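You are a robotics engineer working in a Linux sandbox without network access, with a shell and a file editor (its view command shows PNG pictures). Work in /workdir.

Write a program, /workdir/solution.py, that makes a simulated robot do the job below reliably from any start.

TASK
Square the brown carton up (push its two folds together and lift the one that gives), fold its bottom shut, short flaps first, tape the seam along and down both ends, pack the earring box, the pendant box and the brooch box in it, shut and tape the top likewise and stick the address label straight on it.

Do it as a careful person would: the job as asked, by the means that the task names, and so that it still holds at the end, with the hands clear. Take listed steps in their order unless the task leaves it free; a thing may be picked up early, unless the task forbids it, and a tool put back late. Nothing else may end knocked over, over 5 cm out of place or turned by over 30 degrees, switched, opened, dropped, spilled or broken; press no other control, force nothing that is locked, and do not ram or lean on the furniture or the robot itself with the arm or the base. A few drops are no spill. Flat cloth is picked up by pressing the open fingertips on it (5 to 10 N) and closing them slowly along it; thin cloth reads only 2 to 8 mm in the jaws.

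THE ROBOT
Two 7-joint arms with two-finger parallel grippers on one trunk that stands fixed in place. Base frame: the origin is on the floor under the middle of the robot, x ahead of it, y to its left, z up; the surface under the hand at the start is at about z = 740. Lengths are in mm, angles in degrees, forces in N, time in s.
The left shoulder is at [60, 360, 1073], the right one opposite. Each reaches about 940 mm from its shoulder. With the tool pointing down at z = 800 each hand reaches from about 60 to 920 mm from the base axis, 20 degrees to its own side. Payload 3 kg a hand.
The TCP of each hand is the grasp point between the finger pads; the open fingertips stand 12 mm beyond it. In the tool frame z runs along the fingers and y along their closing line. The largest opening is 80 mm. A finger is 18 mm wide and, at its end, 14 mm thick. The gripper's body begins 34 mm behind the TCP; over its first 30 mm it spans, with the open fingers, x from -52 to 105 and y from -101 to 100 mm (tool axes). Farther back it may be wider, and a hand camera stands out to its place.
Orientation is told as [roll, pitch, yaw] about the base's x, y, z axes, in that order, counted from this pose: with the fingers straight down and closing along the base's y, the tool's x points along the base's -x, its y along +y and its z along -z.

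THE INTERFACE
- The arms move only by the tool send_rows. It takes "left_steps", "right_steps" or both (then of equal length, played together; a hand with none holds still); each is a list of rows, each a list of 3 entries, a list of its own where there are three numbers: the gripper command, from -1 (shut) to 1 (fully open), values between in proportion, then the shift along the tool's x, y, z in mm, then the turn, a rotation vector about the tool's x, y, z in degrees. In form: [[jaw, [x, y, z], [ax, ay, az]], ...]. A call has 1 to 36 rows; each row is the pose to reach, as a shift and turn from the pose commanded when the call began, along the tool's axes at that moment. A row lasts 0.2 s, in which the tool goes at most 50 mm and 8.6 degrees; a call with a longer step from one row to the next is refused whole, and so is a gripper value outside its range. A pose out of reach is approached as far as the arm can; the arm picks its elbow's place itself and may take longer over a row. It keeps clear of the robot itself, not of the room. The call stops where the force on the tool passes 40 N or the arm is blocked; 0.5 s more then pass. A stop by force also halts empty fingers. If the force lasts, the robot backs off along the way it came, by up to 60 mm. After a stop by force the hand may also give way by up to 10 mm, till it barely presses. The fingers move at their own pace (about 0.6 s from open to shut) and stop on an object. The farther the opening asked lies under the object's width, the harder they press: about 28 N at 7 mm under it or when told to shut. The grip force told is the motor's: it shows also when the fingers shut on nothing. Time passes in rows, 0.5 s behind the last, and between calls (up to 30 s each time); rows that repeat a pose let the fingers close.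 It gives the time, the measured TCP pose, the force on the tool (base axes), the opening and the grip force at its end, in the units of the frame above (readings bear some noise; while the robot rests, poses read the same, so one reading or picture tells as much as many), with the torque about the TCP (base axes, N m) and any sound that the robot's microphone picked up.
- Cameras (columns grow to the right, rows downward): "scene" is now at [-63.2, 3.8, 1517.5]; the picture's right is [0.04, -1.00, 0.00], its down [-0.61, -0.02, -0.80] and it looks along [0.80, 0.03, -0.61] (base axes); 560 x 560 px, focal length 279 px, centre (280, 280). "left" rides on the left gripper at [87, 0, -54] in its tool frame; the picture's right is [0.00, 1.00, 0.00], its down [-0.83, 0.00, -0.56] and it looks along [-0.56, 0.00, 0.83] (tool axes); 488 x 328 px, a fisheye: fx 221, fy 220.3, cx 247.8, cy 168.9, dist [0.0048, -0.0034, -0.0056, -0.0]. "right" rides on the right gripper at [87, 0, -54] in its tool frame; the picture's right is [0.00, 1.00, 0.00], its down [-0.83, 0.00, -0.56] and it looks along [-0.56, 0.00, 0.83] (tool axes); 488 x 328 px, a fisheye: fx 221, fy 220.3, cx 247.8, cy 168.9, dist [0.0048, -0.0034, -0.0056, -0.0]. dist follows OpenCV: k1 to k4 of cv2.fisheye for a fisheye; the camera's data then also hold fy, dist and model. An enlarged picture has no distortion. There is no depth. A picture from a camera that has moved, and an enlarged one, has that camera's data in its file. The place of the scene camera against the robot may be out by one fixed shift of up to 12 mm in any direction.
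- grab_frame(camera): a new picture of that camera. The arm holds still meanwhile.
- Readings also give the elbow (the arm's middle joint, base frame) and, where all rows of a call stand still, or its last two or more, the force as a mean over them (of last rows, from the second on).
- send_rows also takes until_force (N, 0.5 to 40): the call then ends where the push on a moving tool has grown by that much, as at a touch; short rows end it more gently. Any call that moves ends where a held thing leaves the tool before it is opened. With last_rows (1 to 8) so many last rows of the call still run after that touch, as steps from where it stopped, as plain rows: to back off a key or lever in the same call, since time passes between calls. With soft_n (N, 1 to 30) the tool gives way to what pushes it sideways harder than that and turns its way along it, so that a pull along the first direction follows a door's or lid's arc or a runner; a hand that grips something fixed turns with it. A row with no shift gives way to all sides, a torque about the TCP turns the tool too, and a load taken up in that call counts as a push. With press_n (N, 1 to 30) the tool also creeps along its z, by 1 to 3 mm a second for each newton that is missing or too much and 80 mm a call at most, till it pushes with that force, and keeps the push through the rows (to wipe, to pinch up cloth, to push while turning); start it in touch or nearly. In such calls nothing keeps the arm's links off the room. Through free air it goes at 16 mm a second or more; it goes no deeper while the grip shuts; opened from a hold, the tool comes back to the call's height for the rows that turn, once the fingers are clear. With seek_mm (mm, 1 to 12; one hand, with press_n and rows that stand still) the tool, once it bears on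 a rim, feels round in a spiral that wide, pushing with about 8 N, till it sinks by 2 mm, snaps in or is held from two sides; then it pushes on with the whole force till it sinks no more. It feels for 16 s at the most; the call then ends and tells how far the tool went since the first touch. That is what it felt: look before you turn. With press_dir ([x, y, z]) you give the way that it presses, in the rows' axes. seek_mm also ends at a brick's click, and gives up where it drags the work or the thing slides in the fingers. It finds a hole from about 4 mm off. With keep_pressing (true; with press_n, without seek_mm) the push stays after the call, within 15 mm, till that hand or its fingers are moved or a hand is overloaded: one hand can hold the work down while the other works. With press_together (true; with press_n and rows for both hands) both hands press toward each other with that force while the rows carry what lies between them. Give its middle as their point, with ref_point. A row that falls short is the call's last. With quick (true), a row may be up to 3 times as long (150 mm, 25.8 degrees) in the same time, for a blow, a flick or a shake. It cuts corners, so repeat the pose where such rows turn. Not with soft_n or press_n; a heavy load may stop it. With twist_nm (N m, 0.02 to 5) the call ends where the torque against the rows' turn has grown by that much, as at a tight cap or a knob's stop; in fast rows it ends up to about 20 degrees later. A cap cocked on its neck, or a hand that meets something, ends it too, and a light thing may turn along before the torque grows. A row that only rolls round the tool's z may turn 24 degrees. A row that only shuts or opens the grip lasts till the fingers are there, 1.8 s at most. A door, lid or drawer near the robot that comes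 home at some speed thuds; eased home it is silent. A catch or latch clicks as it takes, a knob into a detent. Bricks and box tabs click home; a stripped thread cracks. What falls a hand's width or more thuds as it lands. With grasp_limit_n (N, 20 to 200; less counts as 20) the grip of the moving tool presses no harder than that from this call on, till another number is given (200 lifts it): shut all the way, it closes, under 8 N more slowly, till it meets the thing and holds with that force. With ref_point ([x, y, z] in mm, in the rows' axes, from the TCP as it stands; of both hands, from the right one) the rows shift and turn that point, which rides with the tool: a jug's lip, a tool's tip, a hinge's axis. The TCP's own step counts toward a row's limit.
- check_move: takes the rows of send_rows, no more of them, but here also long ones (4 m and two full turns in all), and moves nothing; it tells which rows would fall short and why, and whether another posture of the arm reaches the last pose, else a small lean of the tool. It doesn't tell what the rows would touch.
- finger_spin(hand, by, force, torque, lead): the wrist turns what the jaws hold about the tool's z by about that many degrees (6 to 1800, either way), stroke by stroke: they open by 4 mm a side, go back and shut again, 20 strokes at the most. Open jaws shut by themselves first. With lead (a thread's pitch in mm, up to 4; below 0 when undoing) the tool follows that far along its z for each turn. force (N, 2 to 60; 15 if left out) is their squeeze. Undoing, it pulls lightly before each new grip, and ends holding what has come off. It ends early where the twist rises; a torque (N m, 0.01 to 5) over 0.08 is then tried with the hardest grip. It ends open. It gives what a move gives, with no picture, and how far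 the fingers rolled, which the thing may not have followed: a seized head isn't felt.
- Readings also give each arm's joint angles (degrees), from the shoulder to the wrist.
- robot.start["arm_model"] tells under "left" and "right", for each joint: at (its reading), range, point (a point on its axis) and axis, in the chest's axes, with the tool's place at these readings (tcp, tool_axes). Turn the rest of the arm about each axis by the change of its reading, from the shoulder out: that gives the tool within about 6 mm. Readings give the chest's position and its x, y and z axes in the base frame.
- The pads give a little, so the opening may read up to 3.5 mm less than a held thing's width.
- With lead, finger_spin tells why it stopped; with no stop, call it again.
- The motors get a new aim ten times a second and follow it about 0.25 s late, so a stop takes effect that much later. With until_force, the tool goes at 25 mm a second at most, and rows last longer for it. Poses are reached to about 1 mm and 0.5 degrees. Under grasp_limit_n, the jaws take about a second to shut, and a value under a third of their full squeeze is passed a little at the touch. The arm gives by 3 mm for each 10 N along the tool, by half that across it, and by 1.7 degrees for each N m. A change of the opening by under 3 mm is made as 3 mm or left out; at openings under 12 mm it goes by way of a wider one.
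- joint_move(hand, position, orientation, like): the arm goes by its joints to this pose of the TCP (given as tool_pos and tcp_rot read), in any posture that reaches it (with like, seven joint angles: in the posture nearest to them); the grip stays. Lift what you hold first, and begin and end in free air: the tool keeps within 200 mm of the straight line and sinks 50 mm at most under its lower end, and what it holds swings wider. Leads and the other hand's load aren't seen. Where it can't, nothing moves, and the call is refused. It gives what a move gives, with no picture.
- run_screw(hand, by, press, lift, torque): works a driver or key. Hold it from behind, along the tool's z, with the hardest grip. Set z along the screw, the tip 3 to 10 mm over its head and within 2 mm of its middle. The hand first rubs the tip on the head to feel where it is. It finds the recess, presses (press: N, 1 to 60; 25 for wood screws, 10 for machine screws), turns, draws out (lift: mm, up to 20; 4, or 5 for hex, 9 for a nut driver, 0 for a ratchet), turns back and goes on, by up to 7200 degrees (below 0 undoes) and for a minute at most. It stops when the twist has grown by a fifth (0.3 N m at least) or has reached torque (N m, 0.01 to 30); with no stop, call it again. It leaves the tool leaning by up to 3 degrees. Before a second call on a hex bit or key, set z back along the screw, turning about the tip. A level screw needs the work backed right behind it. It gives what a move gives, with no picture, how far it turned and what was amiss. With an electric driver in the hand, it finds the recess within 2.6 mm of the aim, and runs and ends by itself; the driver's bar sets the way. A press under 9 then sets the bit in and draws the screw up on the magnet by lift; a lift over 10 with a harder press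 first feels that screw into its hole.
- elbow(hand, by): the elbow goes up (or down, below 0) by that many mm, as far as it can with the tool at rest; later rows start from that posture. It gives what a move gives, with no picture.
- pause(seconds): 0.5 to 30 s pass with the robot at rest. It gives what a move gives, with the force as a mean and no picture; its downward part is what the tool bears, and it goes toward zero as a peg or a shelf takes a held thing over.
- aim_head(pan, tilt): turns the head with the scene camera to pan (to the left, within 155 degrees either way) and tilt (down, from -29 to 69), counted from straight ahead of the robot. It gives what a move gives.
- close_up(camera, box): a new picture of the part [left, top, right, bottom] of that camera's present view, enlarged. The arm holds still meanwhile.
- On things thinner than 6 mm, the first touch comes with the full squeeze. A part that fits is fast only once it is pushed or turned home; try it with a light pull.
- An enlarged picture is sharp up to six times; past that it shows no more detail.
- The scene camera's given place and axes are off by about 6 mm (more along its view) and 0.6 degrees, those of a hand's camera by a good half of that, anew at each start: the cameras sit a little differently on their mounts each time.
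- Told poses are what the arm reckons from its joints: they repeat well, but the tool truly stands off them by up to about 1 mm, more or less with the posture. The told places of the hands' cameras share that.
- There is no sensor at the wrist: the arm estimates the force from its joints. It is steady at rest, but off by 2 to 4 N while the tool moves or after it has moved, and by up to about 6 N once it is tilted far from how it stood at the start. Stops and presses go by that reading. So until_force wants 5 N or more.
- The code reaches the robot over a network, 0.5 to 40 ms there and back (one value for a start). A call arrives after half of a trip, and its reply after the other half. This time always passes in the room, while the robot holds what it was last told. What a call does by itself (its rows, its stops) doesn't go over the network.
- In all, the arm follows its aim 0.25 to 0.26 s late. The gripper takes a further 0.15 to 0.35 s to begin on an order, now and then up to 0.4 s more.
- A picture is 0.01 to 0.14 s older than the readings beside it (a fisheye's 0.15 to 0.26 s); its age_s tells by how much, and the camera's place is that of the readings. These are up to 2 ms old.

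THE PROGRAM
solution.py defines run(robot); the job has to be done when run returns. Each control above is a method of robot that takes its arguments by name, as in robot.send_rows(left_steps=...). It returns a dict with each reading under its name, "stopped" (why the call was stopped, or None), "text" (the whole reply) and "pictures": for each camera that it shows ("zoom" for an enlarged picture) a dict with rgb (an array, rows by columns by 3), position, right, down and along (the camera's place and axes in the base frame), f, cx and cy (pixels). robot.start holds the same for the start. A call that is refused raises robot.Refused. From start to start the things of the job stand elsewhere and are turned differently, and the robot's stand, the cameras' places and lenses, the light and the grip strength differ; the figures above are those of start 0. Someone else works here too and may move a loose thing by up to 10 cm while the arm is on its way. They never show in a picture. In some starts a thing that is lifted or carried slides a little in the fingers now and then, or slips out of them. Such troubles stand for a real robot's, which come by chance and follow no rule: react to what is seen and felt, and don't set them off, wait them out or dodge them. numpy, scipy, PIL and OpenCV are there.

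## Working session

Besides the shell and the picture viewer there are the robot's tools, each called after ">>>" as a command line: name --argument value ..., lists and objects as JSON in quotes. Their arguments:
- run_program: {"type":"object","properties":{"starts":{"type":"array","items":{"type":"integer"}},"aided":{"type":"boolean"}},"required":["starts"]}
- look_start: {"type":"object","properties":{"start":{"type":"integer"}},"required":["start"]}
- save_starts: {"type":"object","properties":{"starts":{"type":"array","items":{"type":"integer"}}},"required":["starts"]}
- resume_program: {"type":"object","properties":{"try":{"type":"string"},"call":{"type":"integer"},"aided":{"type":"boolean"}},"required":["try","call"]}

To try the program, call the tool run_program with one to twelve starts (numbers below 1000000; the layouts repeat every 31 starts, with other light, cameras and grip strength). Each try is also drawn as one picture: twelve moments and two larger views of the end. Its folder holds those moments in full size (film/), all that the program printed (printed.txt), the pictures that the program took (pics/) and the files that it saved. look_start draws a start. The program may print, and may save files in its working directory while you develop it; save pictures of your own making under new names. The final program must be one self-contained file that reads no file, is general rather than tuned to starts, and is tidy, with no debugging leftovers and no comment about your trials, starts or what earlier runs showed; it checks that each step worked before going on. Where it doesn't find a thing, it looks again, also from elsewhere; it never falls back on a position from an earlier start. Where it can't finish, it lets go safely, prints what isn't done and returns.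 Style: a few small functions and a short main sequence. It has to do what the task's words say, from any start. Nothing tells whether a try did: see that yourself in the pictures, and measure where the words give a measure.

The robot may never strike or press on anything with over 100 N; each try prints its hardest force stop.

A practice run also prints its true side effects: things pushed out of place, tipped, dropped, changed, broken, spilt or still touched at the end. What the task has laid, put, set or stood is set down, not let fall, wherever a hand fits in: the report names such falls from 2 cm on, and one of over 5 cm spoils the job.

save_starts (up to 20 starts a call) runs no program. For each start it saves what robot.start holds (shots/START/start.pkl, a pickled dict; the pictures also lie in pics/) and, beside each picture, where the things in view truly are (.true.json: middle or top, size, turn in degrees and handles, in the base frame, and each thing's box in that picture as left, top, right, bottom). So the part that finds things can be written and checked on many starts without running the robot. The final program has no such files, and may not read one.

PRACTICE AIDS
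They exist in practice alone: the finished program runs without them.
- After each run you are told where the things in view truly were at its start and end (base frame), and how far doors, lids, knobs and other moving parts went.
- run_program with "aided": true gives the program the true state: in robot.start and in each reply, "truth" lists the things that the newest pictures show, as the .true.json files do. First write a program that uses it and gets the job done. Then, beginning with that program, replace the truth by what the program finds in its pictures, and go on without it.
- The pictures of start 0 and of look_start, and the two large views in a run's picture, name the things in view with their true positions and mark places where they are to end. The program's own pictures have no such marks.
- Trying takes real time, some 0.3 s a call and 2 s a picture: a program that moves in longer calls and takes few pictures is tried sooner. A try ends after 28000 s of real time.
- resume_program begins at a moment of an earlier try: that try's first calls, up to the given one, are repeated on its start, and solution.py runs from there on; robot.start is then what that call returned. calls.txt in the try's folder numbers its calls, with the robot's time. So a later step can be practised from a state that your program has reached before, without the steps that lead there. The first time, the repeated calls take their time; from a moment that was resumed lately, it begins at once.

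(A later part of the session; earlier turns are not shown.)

```bash
cd /workdir && cat dev/p1_see.py
```

```text
# ------------------------------------------------------------------ shapes

def block(centre, half, R=np.eye(3)):
    """A cuboid as one array: its three axes, its middle and its half sizes."""
    return np.vstack([np.transpose(R), centre, half])


def moved(blocks, R, to):
    blocks = np.array(blocks)
    blocks[:, :4] = blocks[:, :4] @ R.T
    blocks[:, 3] += to
    return blocks


def within(blocks, points):
    """Each point in the axes of each block."""
    return np.einsum('bij,pbj->pbi', blocks[:, :3], points[:, None] - blocks[:, 3])


def distance(blocks, points):
    """From each point to each block, below 0 inside."""
    beyond = np.abs(within(blocks, points)) - blocks[:, 4]
    return np.linalg.norm(np.maximum(beyond, 0), axis=2) + np.minimum(beyond.max(axis=2), 0)


def hidden(blocks, points, eye):
    """Whether a block stands between each point and the eye."""
    start = within(blocks, points)
    way = within(blocks, eye[None]) - start + 1e-9
    ends = (np.multiply.outer([-1, 1], blocks[:, 4] - .2)[:, None] - start) / way
    enter, leave = ends.min(axis=0).max(axis=2), ends.max(axis=0).min(axis=2)
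    return ((enter < leave) & (leave > 0) & (enter < 1)).any(axis=1)


def edge_samples(blocks, step):
    """Points on the free edges: the block's number, then in its axes the place, the edge's way and two faces."""
    samples, eye = [], np.eye(3)
    for n, half in enumerate(blocks[:, 4]):
        for k in np.flatnonzero(half > 10):
            spots = np.linspace(-1, 1, max(3, int(2 * half[k] / step))) * (1 - 4 / half[k])
            samples += [[[n] * 3, np.roll([t, a, b], k) * half, eye[k], eye[k - 2] * a, eye[k - 1] * b]
                        for a, b, t in product((-1, 1), (-1, 1), spots)]
    samples = np.array(samples)
    return samples[(distance(blocks, on_blocks(blocks, samples)[0]) < .8).sum(axis=1) == 1]


def on_blocks(blocks, samples):
    """The samples' places, ways and faces in the base frame."""
    own = blocks[samples[:, 0, 0].astype(int)]
    points, *ways = np.einsum('pki,pij->kpj', samples[:, 1:], own[:, :3])
    return points + own[:, 3], *ways


def sleeve(angle, upper, lower):
    """Walls and flaps of the carton about its middle, the seam along x and the flaps' angles from open."""
    side = heading(angle) * 2 * HALF_WIDTH
    corners = [vec(-HALF_LENGTH, -HALF_WIDTH, 0), vec(HALF_LENGTH, -HALF_WIDTH, 0)]
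    corners += [corners[1] + side, corners[0] + side, corners[0]]
    blocks = []
    for n, (p, q) in enumerate(zip(corners, corners[1:])):
        along, half = unit(q - p), np.linalg.norm(q - p) / 2
        out, height = np.cross(along, UP), HALF_HEIGHT - 3.9 * (n % 2)
        middle = (p + q + out * CARD) / 2
        blocks.append(block(middle, (half, CARD / 2, height), np.c_[along, out, UP]))
        for end, fold in ((UP, upper[n]), (-UP, lower)):
            way = end * cos(fold) - out * sin(fold)
            blocks.append(block(middle + end * height + way * FLAP / 2, (half - SLOT, CARD / 2, FLAP / 2),
                                np.c_[along, np.cross(way, along), way]))
    return blocks


def lying_shape(x, y, yaw, angle=2):
    O, X, Y = place(x, y, yaw)
    return moved(sleeve(angle, [0] * 4, 0), np.c_[X, UP, -Y], O + UP * (HALF_WIDTH + CARD))


def standing_shape(rim, x, y, yaw, skew, *flaps):
    """With how far it is out of square, and the angles of its four upper flaps unless they are shut."""
    blocks = sleeve(90 - skew, flaps or [90] * 4, 0 if rim == RIM_BOTTOM_UP else 90)
    return moved(blocks, turn(UP, yaw), vec(x, y, rim - HALF_HEIGHT) - heading(yaw) * HALF_WIDTH * sin(skew))


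def carton_shape(carton, angles):
    (x, y, z), yaw = carton.O, bearing(carton.X)
    return lying_shape(x, y, yaw, *angles) if z == TABLE else standing_shape(z, x, y, yaw, 0, *angles)


def cuboid_shape(size, top, x, y, yaw):
    return block(vec(x, y, top - size[2] / 2), np.divide(size, 2), turn(UP, yaw))[None]


def hand_shape(pose):
    fingers = [block((0, s * (pose.jaw / 2 + half), z), (9, half, length))
               for s in (-1, 1) for half, z, length in ((7, -2, 14), (12, -25, 9))]
    body = [block((0, 0, -49), (22, 101, 15)), block((0, 0, -82), (31, 101, 18)),
            block((-41, 0, -61), (11, 25, 19)), block((62, 0, -66), (43, 14, 18)), block((0, 0, -180), (48, 48, 80))]
    return moved(fingers + body, pose.R, pose.p)


# ----------------------------------------------------------------- cameras

class View:
    """A picture, with the error of its camera's mount (mm and degrees, in the mount's axes)."""

    def __init__(self, picture, error, hand=None):
        self.picture, self.error, self.maps = picture, error, {}
        self.eye = vec(*picture['position'])
        self.mount = hand.R if hand else np.eye(3)
        self.screen = hand_shape(hand)[:5] + np.outer([0, 0, 0, 0, 1], [2, 2, 2]) if hand else None
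        self.rgb = picture['rgb'].astype(np.float32)
        tone = cv2.GaussianBlur(np.log(self.rgb + 20), (0, 0), .9)
        self.slopes = [cv2.Sobel(tone, cv2.CV_32F, 1 - k, k) / 8 for k in (0, 1)]

    def project(self, points, error=None):
        error, pic = self.error if error is None else error, self.picture
        twist = Rotation.from_rotvec(self.mount @ error[3:], degrees=True).as_matrix()
        seen = (points - self.eye - self.mount @ error[:3]) @ twist @ np.c_[pic['right'], pic['down'], pic['along']]
        off = np.hypot(seen[..., 0], seen[..., 1]) + 1e-9
        if pic.get('model') == 'fisheye':
            angle = np.arctan2(off, seen[..., 2])
            radius = angle * np.polyval([*pic['dist'][::-1], 1], np.minimum(angle, 1.4) ** 2)
        else:
            radius = off / np.maximum(seen[..., 2], 1)
        return (seen[..., :2] * (radius / off)[..., None] * [pic['f'], pic.get('fy', pic['f'])]
                + [pic['cx'] - .5, pic['cy'] - .5])

    def read(self, image, pixels):
        pixels = pixels.astype(np.float32)
        return cv2.remap(image, pixels[..., 0], pixels[..., 1], cv2.INTER_LINEAR)

    def visible(self, blocks, samples):
        """The samples in view, their pixels, their normals, and 1 or -1 where those lead onto or off a lit top."""
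        points, ways, one, other = on_blocks(blocks, samples)
        pixels = self.project(points)
        inside = ((pixels > 4) & (pixels < np.subtract(self.rgb.shape[1::-1], 5))).all(axis=1)
        inside &= ~hidden(blocks if self.screen is None else np.vstack([blocks, self.screen]), points, self.eye)
        normals = (self.project(points + ways) - pixels)[:, ::-1] * [1, -1]
        normals /= np.linalg.norm(normals, axis=1, keepdims=True) + 1e-9
        inwards = -other * (one[:, 2:] > .8) - one * (other[:, 2:] > .8)
        lit = np.sign(((self.project(points + inwards) - pixels) * normals).sum(axis=1))
        return samples[inside], pixels[inside], normals[inside], lit[inside]

    def scale(self, point):
        """Pixels to a mm at that point."""
        return self.picture['f'] / np.linalg.norm(point - self.eye)

    def colours(self, points):
        return self.read(self.rgb, self.project(points))

    def plan(self, z, corner, size):
        """The picture as seen from above on the plane z, a pixel to a mm, rows along x."""
        return self.colours(np.dstack([*np.indices(size), np.zeros(size)]) + vec(*corner, z))

    def edge_strength(self, pixels, normals, lit):
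        """From 0 to 1: how clear an edge with each normal is at that row of pixels."""
        dx, dy = (self.read(slope, pixels) for slope in self.slopes)
        nx, ny = normals.T[:, :, None, None]
        across, along = dx * nx + dy * ny, dx * ny - dy * nx
        clear = np.maximum(np.linalg.norm(across, axis=2) - np.linalg.norm(along, axis=2), 0)
        clear *= across.sum(axis=2) * lit[:, None] >= 0
        return clear / (clear + .05)

    def edge_maps(self, blur):
        """Edge strengths for normals 15 degrees apart, widened by blur pixels."""
        if blur not in self.maps:
            pixels = np.dstack(np.indices(self.rgb.shape[:2])[::-1])
            maps = (self.edge_strength(pixels, heading(a)[None, :2], vec(1)) for a in range(0, 360, 15))
            self.maps[blur] = np.array([cv2.GaussianBlur(cv2.dilate(m, np.ones((blur,) * 2)), (0, 0), blur / 3)
                                        for m in maps])
        return self.maps[blur]

    def search(self, shape, pose, reach, index=2, changes=(0,)):
        """The pose that meets most edges, up to reach mm away and with one of its numbers changed."""
        step = np.clip(reach / 10, 2, 6)
        grid = np.array([(x, y, 0) for x, y in product(np.arange(-reach, reach + 1, step), repeat=2)])
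        maps, best = self.edge_maps(int(step * self.scale(vec(*pose[:2], TABLE)) / 2) * 2 + 1), (-np.inf, pose)
        for change in changes:
            tried = pose + np.eye(len(pose))[index] * change
            blocks = shape(*tried)
            samples, _, normals, lit = self.visible(blocks, edge_samples(blocks, 14))
            pixels = self.project(on_blocks(blocks, samples)[0] + grid[:, None]).round().astype(int)
            u, v = np.clip(pixels, 0, np.subtract(self.rgb.shape[1::-1], 1)).transpose(2, 0, 1)
            way = np.round(bearing(normals.T) / 15).astype(int) % 24
            strength = np.maximum(maps[way, v, u] * (lit >= 0), maps[way - 12, v, u] * (lit <= 0))
            score = (strength - .3) @ (1 + abs(lit))
            if score.max() > best[0]:
                best = score.max(), np.r_[tried[:2] + grid[score.argmax(), :2], tried[2:]]
        return best[1]

    def match(self, blocks, reach):
        """Pairs each visible edge sample with the likeliest edge of the picture within reach mm."""
        samples, pixels, normals, lit = self.visible(blocks, edge_samples(blocks, 7))
        if not len(samples):
            return Match(samples, pixels, normals, lit, lit, lit)
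        span = max(2., reach * self.scale(blocks[0, 3]))
        offsets = np.arange(-span, span + .1, .25)
        line = pixels[:, None] + normals[:, None] * offsets[:, None]
        tangents = (normals[:, ::-1] * [1, -1])[:, None]
        strength = np.mean([self.edge_strength(line + tangents * k, normals, lit) for k in (-2, 0, 2)], axis=0)
        strength = cv2.GaussianBlur(strength, (7, 1), 0)
        peaks = np.zeros_like(strength)
        peaks[:, 1:-1] = strength[:, 1:-1] * (strength[:, 1:-1] >= np.maximum(strength[:, :-2], strength[:, 2:]))
        pick = np.arange(len(samples)), (peaks * np.exp(-(offsets / span) ** 2)).argmax(axis=1)
        off = offsets[pick[1]] / span
        return Match(samples, line[pick], normals, peaks[pick] * (1 + abs(lit)) / np.sqrt(1 + (2.5 * off) ** 2),
                     (peaks[pick] > .25) & (abs(off) < .7), lit != 0)


def refine(shape, pose, views, errors=(), tops=1):
    """Fits a shape's pose, and the given camera errors, to the views' edges.

    Also gives the share of edges that are met, in which those of lit tops count tops times.
    """
    n, first = len(pose), np.concatenate([pose, *errors])
    usual = np.r_[pose, np.zeros(6 * len(errors))]
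    spread = np.r_[[20, 20, 10], [6] * (n - 3), [6, 6, 6, .4, .4, .4] * len(errors)]

    def unpack(values):
        for k, error in enumerate(errors):
            error[:] = values[n + 6 * k:n + 6 * k + 6]
        return shape(*values[:n])

    def misses(values):
        blocks = unpack(values)
        return np.concatenate([(values - usual) / spread] + [
            ((view.project(on_blocks(blocks, m.samples)[0]) - m.pixels) * m.normals).sum(axis=1) * m.weight / 2
            for view, m in zip(views, matches)])
    values = first
    for reach in (8, 8, 6, 4, 3, 2, 2):
        matches = [view.match(unpack(values), reach) for view in views]
        values = least_squares(misses, values, x_scale=spread, max_nfev=3).x
    unpack(values)
    met, worth = np.hstack([(m.met, np.where(m.lit, tops, 1)) for m in matches])
    return values[:n], met @ worth / max(worth.sum(), 20 * tops)


def tint(rgb):
    """Red over green and green over blue, which shade does not change."""
    return -np.diff(np.log(rgb + 2), axis=-1)


def peaks(image, count, least):
    """The highest places of an image, at least 30 pixels apart."""
    image, least = image.copy(), max(least, image.max() / 3)
    for _ in range(count):
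        peak = np.unravel_index(image.argmax(), image.shape)
        if image[peak] > least:
            yield np.array(peak, float)
        cv2.circle(image, (int(peak[1]), int(peak[0])), 30, -9, -1)


# ------------------------------------------------------------------ seeing

class Eyes:
    """Finds things with the three cameras. The arms are parked when a search begins."""

    def __init__(self, arms):
        self.arms, self.robot = arms, arms.robot
        self.errors = {camera: np.zeros(6) for camera in ('scene', LEFT, RIGHT)}
        self.wide = View(self.robot.start['pictures']['scene'], self.errors['scene'])
        self.table = None
        self.feeder = np.empty((0, 5, 3))

    def head(self, point, radius):
        half = radius * self.wide.scale(point)
        middle = np.clip(self.wide.project(point), half, len(self.wide.rgb) - half - 1)
        box = np.r_[middle - half, middle + half].round().astype(int).tolist()
        return View(self.robot.close_up(camera='scene', box=box)['pictures']['zoom'], self.errors['scene'])

    def hand(self, hand):
        self.arms.now.update(self.robot.pause(seconds=.5))
        picture = self.robot.grab_frame(camera=hand)['pictures'][hand]
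        return View(picture, self.errors[hand], self.arms.measured(hand, self.arms.width(hand)))

    def looks(self, point, radius):
        """Views of a place: from the head, then from a free hand above it."""
        yield self.head(point, radius)
        hand = LEFT if point[1] > -100 or self.arms.holding[RIGHT] else RIGHT
        for x, y in ((540, 30), (620, 150)):
            if not self.arms.holding[hand]:
                self.arms.travel({hand: Pose(vec(x, point[1] + SIDE[hand] * y, 1060), DOWN, 80)}, 1040)
                view = self.hand(hand)
                self.arms.park(hand)
                yield view

    def calibrate(self, flat):
        """Finds the errors of the cameras' mounts from several views of the flat carton."""
        x, y, _ = flat.O + flat.X * 75
        stations = {RIGHT: [(x - 60, y, 970, 180, 0), (x, y - 80, 970, -90, 0), (x - 30, y + 60, 930, 110, 0)],
                    LEFT: [(x - 130, max(y + 130, -90), 990, 180, 15), (x - 60, max(y + 200, -70), 970, 100, 20)]}
        views = []
        for hand, stops in stations.items():
            for *p, camera, lean in stops:
                self.arms.travel({hand: Pose(vec(*p), axes(leaning(-EY, lean), heading(camera)), 80)}, 970)
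                views.append(self.hand(hand))
            self.arms.park(hand)
        views.append(self.head(vec(x, y, TABLE), 270))
        for error in self.errors.values():
            error[:] = 0
        seen = [view.search(lying_shape, vec(*flat.O[:2], bearing(flat.X)), 40, 2, (-2, 0, 2)) for view in views]
        pose = np.median(seen[:-1], axis=0)
        self.errors['scene'][:2] = pose[:2] - seen[-1][:2]
        pose, share = refine(lying_shape, pose, views, self.errors.values())
        return share > .75 and np.ptp(seen[:-1], axis=0).max() < 25

    def lying(self, guess, last):
        """The carton on its front wall and the angle of its short walls, which was last."""
        for view in self.looks(guess.O + guess.X * 60 + UP * 40, 330):
            for reach, turns, angles in ((20, range(-4, 5, 2), range(2, 100, 3)), (150, range(-39, 40, 3), last)):
                pose = view.search(lying_shape, vec(*guess.O[:2], bearing(guess.X), 0), 20, 3, angles)
                pose = view.search(lying_shape, pose, reach, 2, turns)
                pose, share = refine(lying_shape, view.search(lying_shape, pose, 6, 3, range(-4, 5)), [view])
                if share > .6:
                    return place(*pose[:3]), pose[3:]
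        raise Failed('the lying carton is not to be seen')

    def standing(self, guess, flaps):
        """The standing carton and the angles of its upper flaps, which are expected near flaps."""
        shape = partial(standing_shape, guess.O[2])
        for view in self.looks(guess.O - UP * 40, 230):
            for reach, turns, swing in ((20, range(-6, 7, 2), 20), (120, range(-90, 91, 4), 90)):
                pose = view.search(shape, vec(*guess.O[:2], bearing(guess.X), 0, *flaps), reach, 2, turns)
                for k in range(4, len(pose)):
                    pose = view.search(shape, pose, 0, k, [a for a in range(-swing, swing + 1, 5) if pose[k] + a < 105])
                fits = [refine(shape, view.search(shape, pose, 10, 2, [change]), [view]) for change in (-3, 0, 3)]
                pose, share = max(fits, key=lambda fit: fit[1])
                if share > .55:
                    return place(*pose[:3], guess.O[2]), pose[4:]
        raise Failed('the standing carton is not to be seen')

    def tape_length(self, carton):
        """How far the tape goes down the near end, or 0 where it does not cover the whole seam."""
        O, X, Y = carton
        view, depths = self.head(O - UP * 40, 230), np.arange(10, 70, 2)

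        def taped(line):
            redness = tint(view.colours(line + np.multiply.outer([-60, -9, 9, 60], Y)[:, None]))[..., 0]
            return redness[1:3].min(axis=0) - redness[[0, 3]].mean(axis=0) > .12
        if taped(O + UP * 2 + np.outer(range(-100, 101, 5), X)).mean() < .9:
            return 0
        return depths[0] + 2 * np.argmin([*taped(O + UP * 2 - X * (HALF_LENGTH + CARD) - np.outer(depths, UP)), False])

    def find_table(self):
        """The near and the left edge of the table."""
        plan = self.head(vec(680, 150, TABLE), 400).plan(TABLE, (470, -50), (450, 570))
        tone = np.log(cv2.GaussianBlur(plan, (0, 0), 1.5) + 20)
        front = 4 + int(np.median((tone[8:200, :220] - tone[:192, :220]).mean(axis=2), axis=1).argmax())
        steps = np.median(np.linalg.norm(tone[front:, 208:] - tone[front:, 200:-8], axis=2), axis=0)
        self.table = Table(470 + front, 154 + int(np.argmax(steps > steps.max() / 2)))

    def cuboid(self, view, size, top, likeness, turns):
        """The x, y and yaw of a cuboid with the right edges and the right colour on its top, or None."""
        corner, shape = vec(self.table.front, -280), partial(cuboid_shape, size, top)
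        wood = view.plan(TABLE, corner + (20, 280), (320, 180)).reshape(-1, 3)
        plan = cv2.GaussianBlur(view.plan(top, corner, (450, self.table.left + 262)), (0, 0), 1.5)
        like = likeness(plan, np.median(wood[wood.any(axis=1)], axis=0)).astype(np.float32)
        like[:, -1] = 0
        like = cv2.morphologyEx(like, cv2.MORPH_TOPHAT, np.ones((1, 150)))      # drops the wide placard
        inner, outer = (cv2.blur(like, (int(side),) * 2, borderType=cv2.BORDER_CONSTANT)
                        for side in (min(size[:2]) * .7, max(size[:2]) * 2.4))
        best = .66, None
        for peak in peaks((inner - outer)[:360], 6, .12):
            pose, share = refine(shape, view.search(shape, vec(*corner + peak, 0), 20, 2, turns), [view], tops=3)
            colour = view.read(inner, (pose[:2] - corner)[None, None, ::-1])[0, 0]
            if top == FEEDER_TOP or not hidden(self.feeder, vec(*pose[:2], top)[None], view.eye)[0]:
                best = max(best, (share * min(1, 2.5 * colour), pose), key=lambda fit: fit[0])
        return best[1]

    def box(self, view, name):
        kind = BOXES[name]

        def likeness(rgb, wood):
            red, green = tint(wood) + kind.tint
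            expected = np.minimum(rgb[..., 2:] * np.exp([red + green, green, 0]), 255)
            off = np.linalg.norm(tint(rgb) - tint(expected), axis=2)
            return np.exp(-(off / .11) ** 2) * (rgb[..., 1] > 1.15 * wood[1])
        return self.cuboid(view, kind.size, TABLE + kind.size[2], likeness, range(0, 180, 6))

    def boxes(self, names):
        """The x, y and yaw of each named box on the table."""
        found = {}
        for view in self.looks(vec(720, 100, TABLE), 360):
            poses = {name: self.box(view, name) for name in names if name not in found}
            found.update({name: pose for name, pose in poses.items() if pose is not None})
            if len(found) == len(names):
                return {name: found[name] for name in names}
        raise Failed('not to be seen: ' + ', '.join(name for name in names if name not in found))

    def box_below(self, hand, name, guess):
        """A box as the hand that is about to take it sees it."""
        view, shape = self.hand(hand), lambda *at: box_shape(name, at)
        pose, share = refine(shape, view.search(shape, guess, 12, 2, range(-8, 9, 2)), [view], tops=3)
        check(share > .66, f'the {name} is no longer where it was')
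        return pose

    def label(self):
        """The label on its feeder, X pointing away from the end that overhangs."""
        def likeness(rgb, wood):
            return rgb.min(axis=2) > min(1.9 * wood[1], 225)
        for view in self.looks(vec(820, 120, FEEDER_TOP), 280):
            pose = self.cuboid(view, LABEL, FEEDER_TOP, likeness, range(-48, 49, 4))
            if pose is not None:
                self.feeder = feeder_shape(place(*pose, FEEDER_TOP))
                return place(*pose, FEEDER_TOP)
        raise Failed('the label is not to be seen')

    def label_on(self, carton):
        """The label on the carton's left flap, or None."""
        middle = carton.O + carton.Y * 35 + UP * 2
        view, shape = self.head(middle, 150), partial(cuboid_shape, LABEL, middle[2])
        pose = view.search(shape, vec(*middle[:2], bearing(carton.X)), 40, 2, range(-30, 31, 2))
        pose, share = refine(shape, pose, [view])
        return place(*pose, middle[2]) if share > .75 else None

    def gun_below(self):
        """From the right hand: the pose that takes the lying tape gun by its handle, or None."""
        view, corner, parts = self.hand(RIGHT), vec(480, -800), {}
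        for part, z in (('handle', 785), ('hub', 798)):
            r, g, b = view.plan(z, corner, (540, 470)).transpose(2, 0, 1)
            red = ((r > 2.3 * g) & (r > 2 * b) & (r > 50)).astype(np.uint8)
            count, numbers = cv2.connectedComponents(cv2.morphologyEx(red, cv2.MORPH_OPEN, np.ones((5, 5))))
            for blob in sorted((np.argwhere(numbers == k) + corner for k in range(1, count)), key=len):
                if len(blob) > 600:
                    spread, ways = np.linalg.eigh(np.cov(blob.T))
                    if (spread[1] > 5 * spread[0]) == (part == 'handle'):
                        parts[part] = vec(*blob.mean(axis=0), 0), vec(*ways[:, 1], 0)
        if len(parts) < 2:
            return None
        (middle, along), (hub, _) = parts['handle'], parts['hub']
        along *= np.sign((hub - middle) @ along)
        grip = middle + along * ((hub - middle) @ along - 77)
        return Pose(grip + UP * 769, axes(-UP, -along), 52)

    def gun(self):
        """The pose that takes the tape gun; the right hand ends above it."""
        for x, y in ((680, -550), (640, -450), (640, -650), (760, -500)):
            self.arms.travel({RIGHT: Pose(vec(x, y, 1020), DOWN, 52)}, 1020)
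            grip = self.gun_below()
            while grip:
                self.arms.move({RIGHT: shifted(grip, vec(min(20, 760 - grip.p[0]), 0, 200))})
                last, grip = grip, self.gun_below()
                if grip and np.linalg.norm(grip.p - last.p) < 15:
                    return grip
        raise Failed('the tape gun is not to be seen')
```

```bash
cd /workdir && cat dev/p2_do.py
```

```text
# ---------------------------------------------------------------- squaring

def drag_flat(arms, flat, goal, spots):
    """Slides the flat carton, towards the robot first, under the fingertips of each hand at its spot along it."""
    def pressing(at, hand, up=0):
        height, lean = (16.5, 10) if hand == LEFT else (19.5, 0)
        return Pose(at.O + at.X * spots[hand] + UP * (height + up), axes(leaning(at.X, lean), at.X), 60)
    arms.travel({hand: pressing(flat, hand, 20) for hand in spots}, 900)
    arms.move({hand: pressing(flat, hand) for hand in spots}, 4)
    nearer = flat._replace(O=vec(goal.O[0], *flat.O[1:]))
    arms.move({hand: [pressing(nearer, hand), pressing(goal, hand)] for hand in spots}, 10, 2)
    arms.move({hand: pressing(goal, hand, 20) for hand in spots}, 5)


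def raise_fold(arms, flat):
    """Pushes the two folds together and lifts the right one, which gives."""
    O, X, Y = flat

    def hands(angle, push):
        lean = np.clip(angle - 20, 0, 42)
        R = axes(leaning(X, lean), X)
        left = O + X * (push - HALF_LENGTH) + UP * (1.5 + lean * .155) - R @ vec(9, 0, 12)
        right = (O + X * (HALF_LENGTH + 9 - push + 2 * HALF_WIDTH * cos(angle) + CARD * sin(angle))
                 + UP * (14 + 2 * HALF_WIDTH * max(0, sin(angle) - .035)))
        return Pose(left, R, 80), Pose(right, axes(-UP, X), 80)
    left, right = hands(0, -8)
    arms.travel({LEFT: shifted(left, UP * 30), RIGHT: shifted(right, UP * 30)}, 900)
    arms.move({LEFT: left, RIGHT: right}, 10)
    arms.move(both([hands(0, 13)] * 3), 4)
    arms.move(both(hands(a, np.interp(a, [8, 20, 40, 80], [13, 7, 3, 2])) for a in range(4, 77, 4)), 6)
    arms.move({RIGHT: [hands(a, -1)[1] for a in range(68, 19, -8)]}, 10)
    arms.move({RIGHT: shifted(arms.aim[RIGHT], X * 15 + UP * 10), LEFT: shifted(arms.aim[LEFT], UP * 15 - X * 8)}, 10)


def break_creases(arms, flat, rest):
    """Bends the walls past square, so that they spring back less."""
    O, X, Y = flat

    def stop(angle, push=2):
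        lean = np.clip(angle - 22, 20, 58)
        R = axes(leaning(X, lean), X)
        height = 2 + max(18 * sin(lean), 61 * sin(lean) - 46 * cos(lean) + 5)
        return Pose(O + X * (push - HALF_LENGTH - CARD / sin(angle)) + UP * height - R @ vec(9, 0, 12), R, 80)

    def straddle(angle, press):
        wall = X * cos(angle) + UP * sin(angle)
        fold = O + X * HALF_LENGTH + UP * CARD + wall * (2 * HALF_WIDTH - press)
        fingers, half = leaning(-X, min(50, 90 - angle / 2)), max(angle, 80) / 2
        return Pose(fold + fingers * ((18 * cos(half) - CARD) / sin(half) - 12), axes(fingers, -Y), 36)
    grip = straddle(rest, 0)
    arms.travel({RIGHT: shifted(grip, X * 20 + UP * 50), LEFT: shifted(stop(rest), UP * 20 - X * 8)}, 0)
    arms.move({RIGHT: [shifted(grip, X * 15), grip], LEFT: stop(rest, 0)}, 10)
    arms.move(both((stop(a), straddle(a, np.interp(a, [60, 80], [0, 3]))) for a in range(30, 81, 10)), 8, 4)
    arms.move({LEFT: stop(86), RIGHT: straddle(86, 4)}, 4)
    press = 4
    for _ in range(3):      # the table's friction takes over from the left hand
        press += np.clip((24 - arms.force(RIGHT)[2]) / 3, -3, 4)
        arms.move({RIGHT: straddle(86, press)}, 3)
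    arms.shift(LEFT, (UP - X) * 30, 10)
    arms.shift(LEFT, UP * 130 - X * 150, 35)
    for a in (95, 105, 115, 125, 135):
        arms.move({RIGHT: straddle(a, np.interp(a, [95, 135], [press, 2]))}, 8, 4)
    arms.move({RIGHT: [straddle(a, -2) for a in range(125, 74, -10)]}, 10, 4)
    arms.shift(RIGHT, (X + UP * .7) * 45, 10)


def both(pairs):
    """Pairs of left and right poses as ways for the two hands."""
    return dict(zip((LEFT, RIGHT), zip(*pairs)))


def palms(left, right, across, slant=0):
    """Level hands whose fingertips touch two points from either side; across runs from left to right."""
    towards_robot = np.cross(across, UP)
    turns = [axes(way * cos(slant) - towards_robot * sin(slant), towards_robot) for way in (across, -across)]
    return [Pose(point - R @ vec(9 * (slant > 0), 0, 12), R, 16) for point, R in zip((left, right), turns)]


def roll_over(arms, across, middle, lift, goal):
    """Lifts what the hands squeeze, turns its near side up and sets its middle down at goal."""
    held = arms.aim[LEFT], arms.aim[RIGHT]

    def carried(angle, at, gap=0):
        Q = turn(across, -angle)
        return [Pose(at + Q @ (p - middle - R[:, 2] * gap), Q @ R, jaw) for p, R, jaw in held]
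    top, over = middle + UP * lift, vec(goal[0], goal[1], middle[2] + lift)
    arms.move(both([carried(0, top)] + [carried(90 * k, top + (over - top) * k) for k in np.arange(1, 19) / 18]), 12)
    arms.move(both([carried(90, goal + UP * 8)]), 12)
    arms.move(both([carried(90, goal), carried(90, goal, 12)]), 3)
    arms.move(both([carried(90, goal, 40)]), 12)


def stand_up(arms, flat, rest, goal):
    """Squeezes the lying sleeve square and stands it on its top flaps."""
    O, X, Y = flat

    def squeeze(angle, push):
        wall, out = X * cos(angle) + UP * sin(angle), X * sin(angle) - UP * cos(angle)
        left = O + UP * CARD - X * (HALF_LENGTH - push) + wall * 97 - out * CARD - UP * 21.5
        right = O + UP * CARD + X * (HALF_LENGTH - push) + wall * 143 + out * CARD - UP * 21.5
        return palms(left + UP * 43, right, X)
    left, right = squeeze(rest, -35)
    arms.travel({LEFT: left, RIGHT: right}, 930)
    arms.move(both([squeeze(rest, -5)]), 15)
    arms.move(both([squeeze(rest, 1)] + [squeeze(a, 2) for a in np.linspace(rest, 90, 5)[1:]] + [squeeze(90, 8)]), 4)
    roll_over(arms, X, O + UP * (CARD + HALF_WIDTH), 85, vec(*goal, RIM_BOTTOM_UP - HALF_HEIGHT + 1))


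def flip(arms, carton):
    """Turns the carton from bottom up to upright, in two quarter turns by its long walls."""
    O, X, Y = carton
    end, wall = HALF_LENGTH + CARD, HALF_WIDTH + CARD
    middle = vec(O[0], O[1], RIM_BOTTOM_UP - HALF_HEIGHT)
    on_end = vec(O[0] + 35, O[1], TABLE + end)
    upright = vec(O[0], O[1], RIM_UPRIGHT - HALF_HEIGHT)
    for start, grip, lift, goal in ((middle, middle, 65, on_end), (on_end, on_end - X * 30 + UP * 10, 40, upright)):
        def squeeze(push):
            return palms(grip + Y * (wall - push), grip - Y * (wall - push), -Y, 20)
        arms.travel(dict(zip((LEFT, RIGHT), squeeze(-35))), 900)
        arms.move(both([squeeze(-5)]), 15)
        arms.move(both([squeeze(7)]), 3)
        roll_over(arms, -Y, start, lift, goal + UP * .5)


# ------------------------------------------------------------------- flaps

def folding(crease, inwards, camera, angle, radius, lean, jaw, finger=1):
    """The pose in which the leading (1) or trailing (-1) fingertip holds a flap at an angle from upright."""
    fingers = leaning(inwards, lean)
    closing = inwards * cos(lean) + UP * sin(lean)
    outer = UP * sin(angle) - inwards * cos(angle)
    tip = crease + radius * (inwards * sin(angle) + UP * cos(angle)) + outer * (CARD + 6.75 * abs(closing @ outer))
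    return Pose(tip - closing * finger * (jaw / 2 + 6.75) - fingers * 12, axes(fingers, camera), jaw)


def fold_short_flaps(arms, carton, furthest=174):
    """Both at once, far past level, from where they spring back to level. The seam lies across the table."""
    O, X, Y = carton

    def hands(angle):
        return [folding(O + end * HALF_LENGTH - UP * 3.9, -end, -Y, angle, 38, min(45, (190 - angle) * .7), 64)
                for end in (-X, X)]
    left, right = hands(-25)
    arms.travel({LEFT: shifted(left, UP * 40 - X * 45), RIGHT: shifted(right, UP * 40 + X * 45)}, O[2] + 110)
    arms.move(both([(left, right)]), 20)
    arms.move(both(hands(a) for a in [*range(0, 161, 10), furthest, furthest]), 5, 4)
    arms.move(both(hands(a) for a in range(150, 69, -20)), 6, 4)
    arms.move({LEFT: shifted(arms.aim[LEFT], UP * 80 - X * 50), RIGHT: shifted(arms.aim[RIGHT], UP * 80 + X * 50)})


def spread_long_flaps(arms, carton):
    """Bends both long flaps outwards, to let a hand in. The seam points ahead."""
    O, X, Y = carton

    def hands(angle):
        return [folding(O + side * (HALF_WIDTH + CARD), side, -X, angle, 56, -35, 56, -1) for side in (Y, -Y)]
    left, right = hands(-8)
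    arms.travel({LEFT: shifted(left, UP * 45), RIGHT: shifted(right, UP * 45)}, O[2] + 130)
    arms.move(both([(left, right)]), 12)
    arms.move(both(hands(a) for a in range(0, 101, 10)), 6)
    arms.move(both(hands(a) for a in range(80, 19, -20)), 10)
    arms.move({hand: shifted(arms.aim[hand], UP * 40) for hand in SIDE})


def fold_long_flaps(arms, carton, spread):
    """Both at once, to level; they spring back half way. The seam points ahead."""
    O, X, Y = carton

    def hands(angle):
        return [folding(O + side * HALF_WIDTH + X * 15, -side, -X, angle, 45, 48, 70) for side in (Y, -Y)]
    left, right = hands(-spread - 22)
    arms.travel({LEFT: shifted(left, (UP + Y) * 45), RIGHT: shifted(right, (UP - Y) * 45)}, O[2] + 110)
    arms.move(both([(left, right)]), 15)
    arms.move(both(hands(a) for a in [*np.arange(-spread, 91, 10), 98]), 6)
    arms.move(both(hands(a) for a in (75, 55, 35)), 10)
    arms.move({LEFT: shifted(arms.aim[LEFT], (UP + Y) * 45), RIGHT: shifted(arms.aim[RIGHT], (UP - Y) * 45)})


def swivel(arms, carton, flaps, goal):
    """Pinches the flap that is to face left and slides the carton to goal."""
    sides = [-carton.Y, carton.X, carton.Y, -carton.X]
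    across = int(abs(goal.X[1]) > .7)
    n = max((across, across + 2), key=lambda n: sides[n] @ heading(135))
    along = UP * cos(flaps[n]) - sides[n] * sin(flaps[n])
    crease = carton.O + sides[n] * ((HALF_WIDTH, HALF_LENGTH)[across] + CARD / 2) - UP * 3.9 * across
    pinch = Pose(crease + along * 66, axes(-along, np.cross(sides[n], UP)), 44)
    arms.travel({LEFT: shifted(pinch, along * 45)}, carton.O[2] + 120)
    arms.move({LEFT: pinch}, 12)
    check(1 < arms.grip(LEFT, 0) < 6, 'the flap is not between the fingers')
    angle, way = wrap(bearing(-goal.X if across else goal.Y) - bearing(sides[n])), []
    for k in np.arange(1, 25) / 24:
        Q, middle = turn(UP, angle * k), carton.O + (goal.O - carton.O) * k
        way.append(Pose(middle + Q @ (pinch.p - carton.O) + UP * min(1, 12 * (1 - k)), Q @ pinch.R, 0))
    arms.move({LEFT: way}, 10)
    arms.grip(LEFT, 30)
    arms.shift(LEFT, Q @ along * 45)


# ---------------------------------------------------- taking, putting down

def take(arms, hand, pose, jaw, width):
    """Goes down to a pose and shuts the fingers to jaw on a thing of that width."""
    arms.move({hand: shifted(pose, UP * 35)}, 20)
    arms.move({hand: pose}, 5, until_force=10)
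    check(abs(arms.grip(hand, jaw) - width) < 4 and arms.holding[hand], 'the fingers hold nothing of the right width')
    arms.source[hand] = pose
    arms.shift(hand, UP * 15, 8)


def put_down(arms, hand, pose, height):
    shut = pose._replace(jaw=arms.aim[hand].jaw)
    arms.move({hand: arms.route(hand, shifted(shut, UP * 25), height)}, 25)
    arms.attempt({hand: shifted(shut, UP * .5)}, 5, until_force=10)
    arms.grip(hand, pose.jaw)
    arms.shift(hand, UP * 70)


# ------------------------------------------------------------------ taping

def slide_gun(arms, grip, by):
    """Draws the lying gun nearer, or pushes it back, by the end of its handle."""
    end = shifted(grip, grip.R[:, 0] * 85)
    take(arms, RIGHT, end, 0, 22)
    put_down(arms, RIGHT, shifted(end, grip.R[:, 0] * by), 0)


def gun_at(carton, x, z, tilt, y=0):
    """The right hand's pose with the gun's roller x along the seam and z over the shut flaps."""
    O, X, Y = carton
    handle = UP * cos(tilt) - X * sin(tilt)
    return Pose(O + X * x + Y * y + UP * (z + 2) + handle * 182 + np.cross(Y, handle) * 36, axes(Y, handle), 0)


def hold_long_flaps(arms, carton):
    """The left fingers get astride both long flaps and press them down."""
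    O, X, Y = carton

    def astride(angle, press=0):
        return Pose(O - X * 80 + UP * (12 + CARD + 60 * cos(angle) - press), axes(-UP, -X),
                    min(80, 2 * (HALF_WIDTH - 60 * sin(angle) + CARD * cos(angle))))
    arms.travel({LEFT: astride(30, -25)}, O[2] + 110)
    arms.move({LEFT: [astride(a) for a in range(30, 91, 4)] + [astride(90, 10)]}, 5)
    check(arms.force(LEFT)[2] < 26, 'the long flaps do not go down')


def tape_seam(arms, carton):
    """Up the far end, along the seam and down the near end, while the left hand holds the flaps down."""
    O, X, Y = carton

    def gun(*at):
        return gun_at(carton, *at)
    arms.move({RIGHT: [gun(60, 20, 0, -200), gun(134, 0, -10, -110), gun(134, -42, -10)]}, 25)
    arms.move({RIGHT: gun(114, -42, -10)}, 4)
    arms.move({RIGHT: [gun(115, -35, -10), gun(115, -3, -10)]}, 4)
    arms.move({RIGHT: [gun(112, 3, -6), gun(106, 7, -1), gun(98, 8, 3), gun(40, 9, 3)]}, 4, 3)
    arms.shift(LEFT, UP * 30, 6)
    arms.shift(LEFT, Y * 170 + UP * 20, 35)
    arms.move({RIGHT: [gun(10, 9, 15), gun(-100, 9, 15), gun(-105, 8, 45)]}, 6, 5)
    R = axes(leaning(-Y, 30), Y)
    hold = Pose(O + X * 30 + Y * 45 + UP * 2 - R @ vec(-9, 0, 12), R, 80)
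    arms.move({LEFT: [shifted(hold, UP * 50), shifted(hold, UP * 8)]}, 20)
    arms.move({LEFT: shifted(hold, -UP * 6)}, 4)
    arms.move({RIGHT: [gun(-112, 9, 50), gun(-120, 8, 55), gun(-126, 2, 60), gun(-128, -6, 62), gun(-127, -14, 62),
                       gun(-121, -14, 62), gun(-121, -41, 62)]}, 4, 3)
    arms.move({RIGHT: gun(-122, -41, 40)}, 4, 3)
    arms.move({RIGHT: gun(-160, -41, 40)}, 4)
    arms.move({RIGHT: gun(-160, -35, 30, -150), LEFT: shifted(hold, UP * 50)}, 15)


# --------------------------------------------------------------- labelling

def pinching(tip, along, slope, jaw):
    """Fingers one above the other that point along a level way and slope down to tip."""
    fingers = leaning(along, 90 - slope)
    return Pose(tip - fingers * 12, axes(fingers, np.cross(UP, along)), jaw)


def take_label(arms, label):
    """Pinches the end that overhangs the feeder and peels the label off."""
    tip = label.O - label.X * 42

    def at(back, up, jaw):
        return pinching(tip - label.X * back + UP * up, label.X, 42, jaw)
    arms.travel({LEFT: at(40, 50, 34)}, 960)
    arms.move({LEFT: [at(30, 8, 34), at(0, 2, 34)]}, 8)
    arms.move({LEFT: [at(0, 2 + k, 34 - 4.25 * k) for k in range(1, 9)]})
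    arms.grip(LEFT, 0)
    arms.move({LEFT: [at(2, 30, 0), at(12, 55, 0), at(35, 100, 0)]}, 5)


def lay_label(arms, carton):
    """Sets the label's free end on the left flap and lays the rest down, while the right hand holds the carton."""
    O, X, Y = carton
    end = O + UP * 2 + X * 57 + Y * 33

    def at(rise, slope, above=0, jaw=0):
        return pinching(end + (UP * sin(rise) - X * cos(rise)) * 98 + UP * above, X, slope, jaw)
    hold = Pose(O + X * 70 - Y * 45 + UP * 4 - leaning(Y, 30) * 12, axes(leaning(Y, 30), X), 0)
    arms.travel({LEFT: at(42, 30, 25), RIGHT: shifted(hold, UP * 15)}, 1000)
    arms.move({RIGHT: shifted(hold, -UP * 6)}, 4)
    arms.move({LEFT: [at(42, 30), at(30, 30), at(18, 38), at(9, 45)]}, 5, 3)
    arms.holding[LEFT] = False
    arms.move({LEFT: at(9, 45, 5, 14)}, 1)
    arms.shift(LEFT, -X * 40, 3)
    arms.move({hand: shifted(arms.aim[hand], UP * 60) for hand in SIDE}, 10)


def dab_label(arms, label):
    """Presses the label on all over with the right fingertips."""
    def at(x, up, jaw):
        return Pose(label.O + label.X * x + UP * (12 + up), axes(-UP, -label.X), jaw)
    arms.travel({RIGHT: at(46, 15, 0)}, 950)
    for jaw, way in ((0, 1), (22, -1), (44, 1)):
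        arms.move({RIGHT: [at(x * way, up, jaw) for x in np.linspace(46, -46, 6) for up in (6, -5, -5, -5, 6)]}, 8)
    arms.shift(RIGHT, UP * 50)
```

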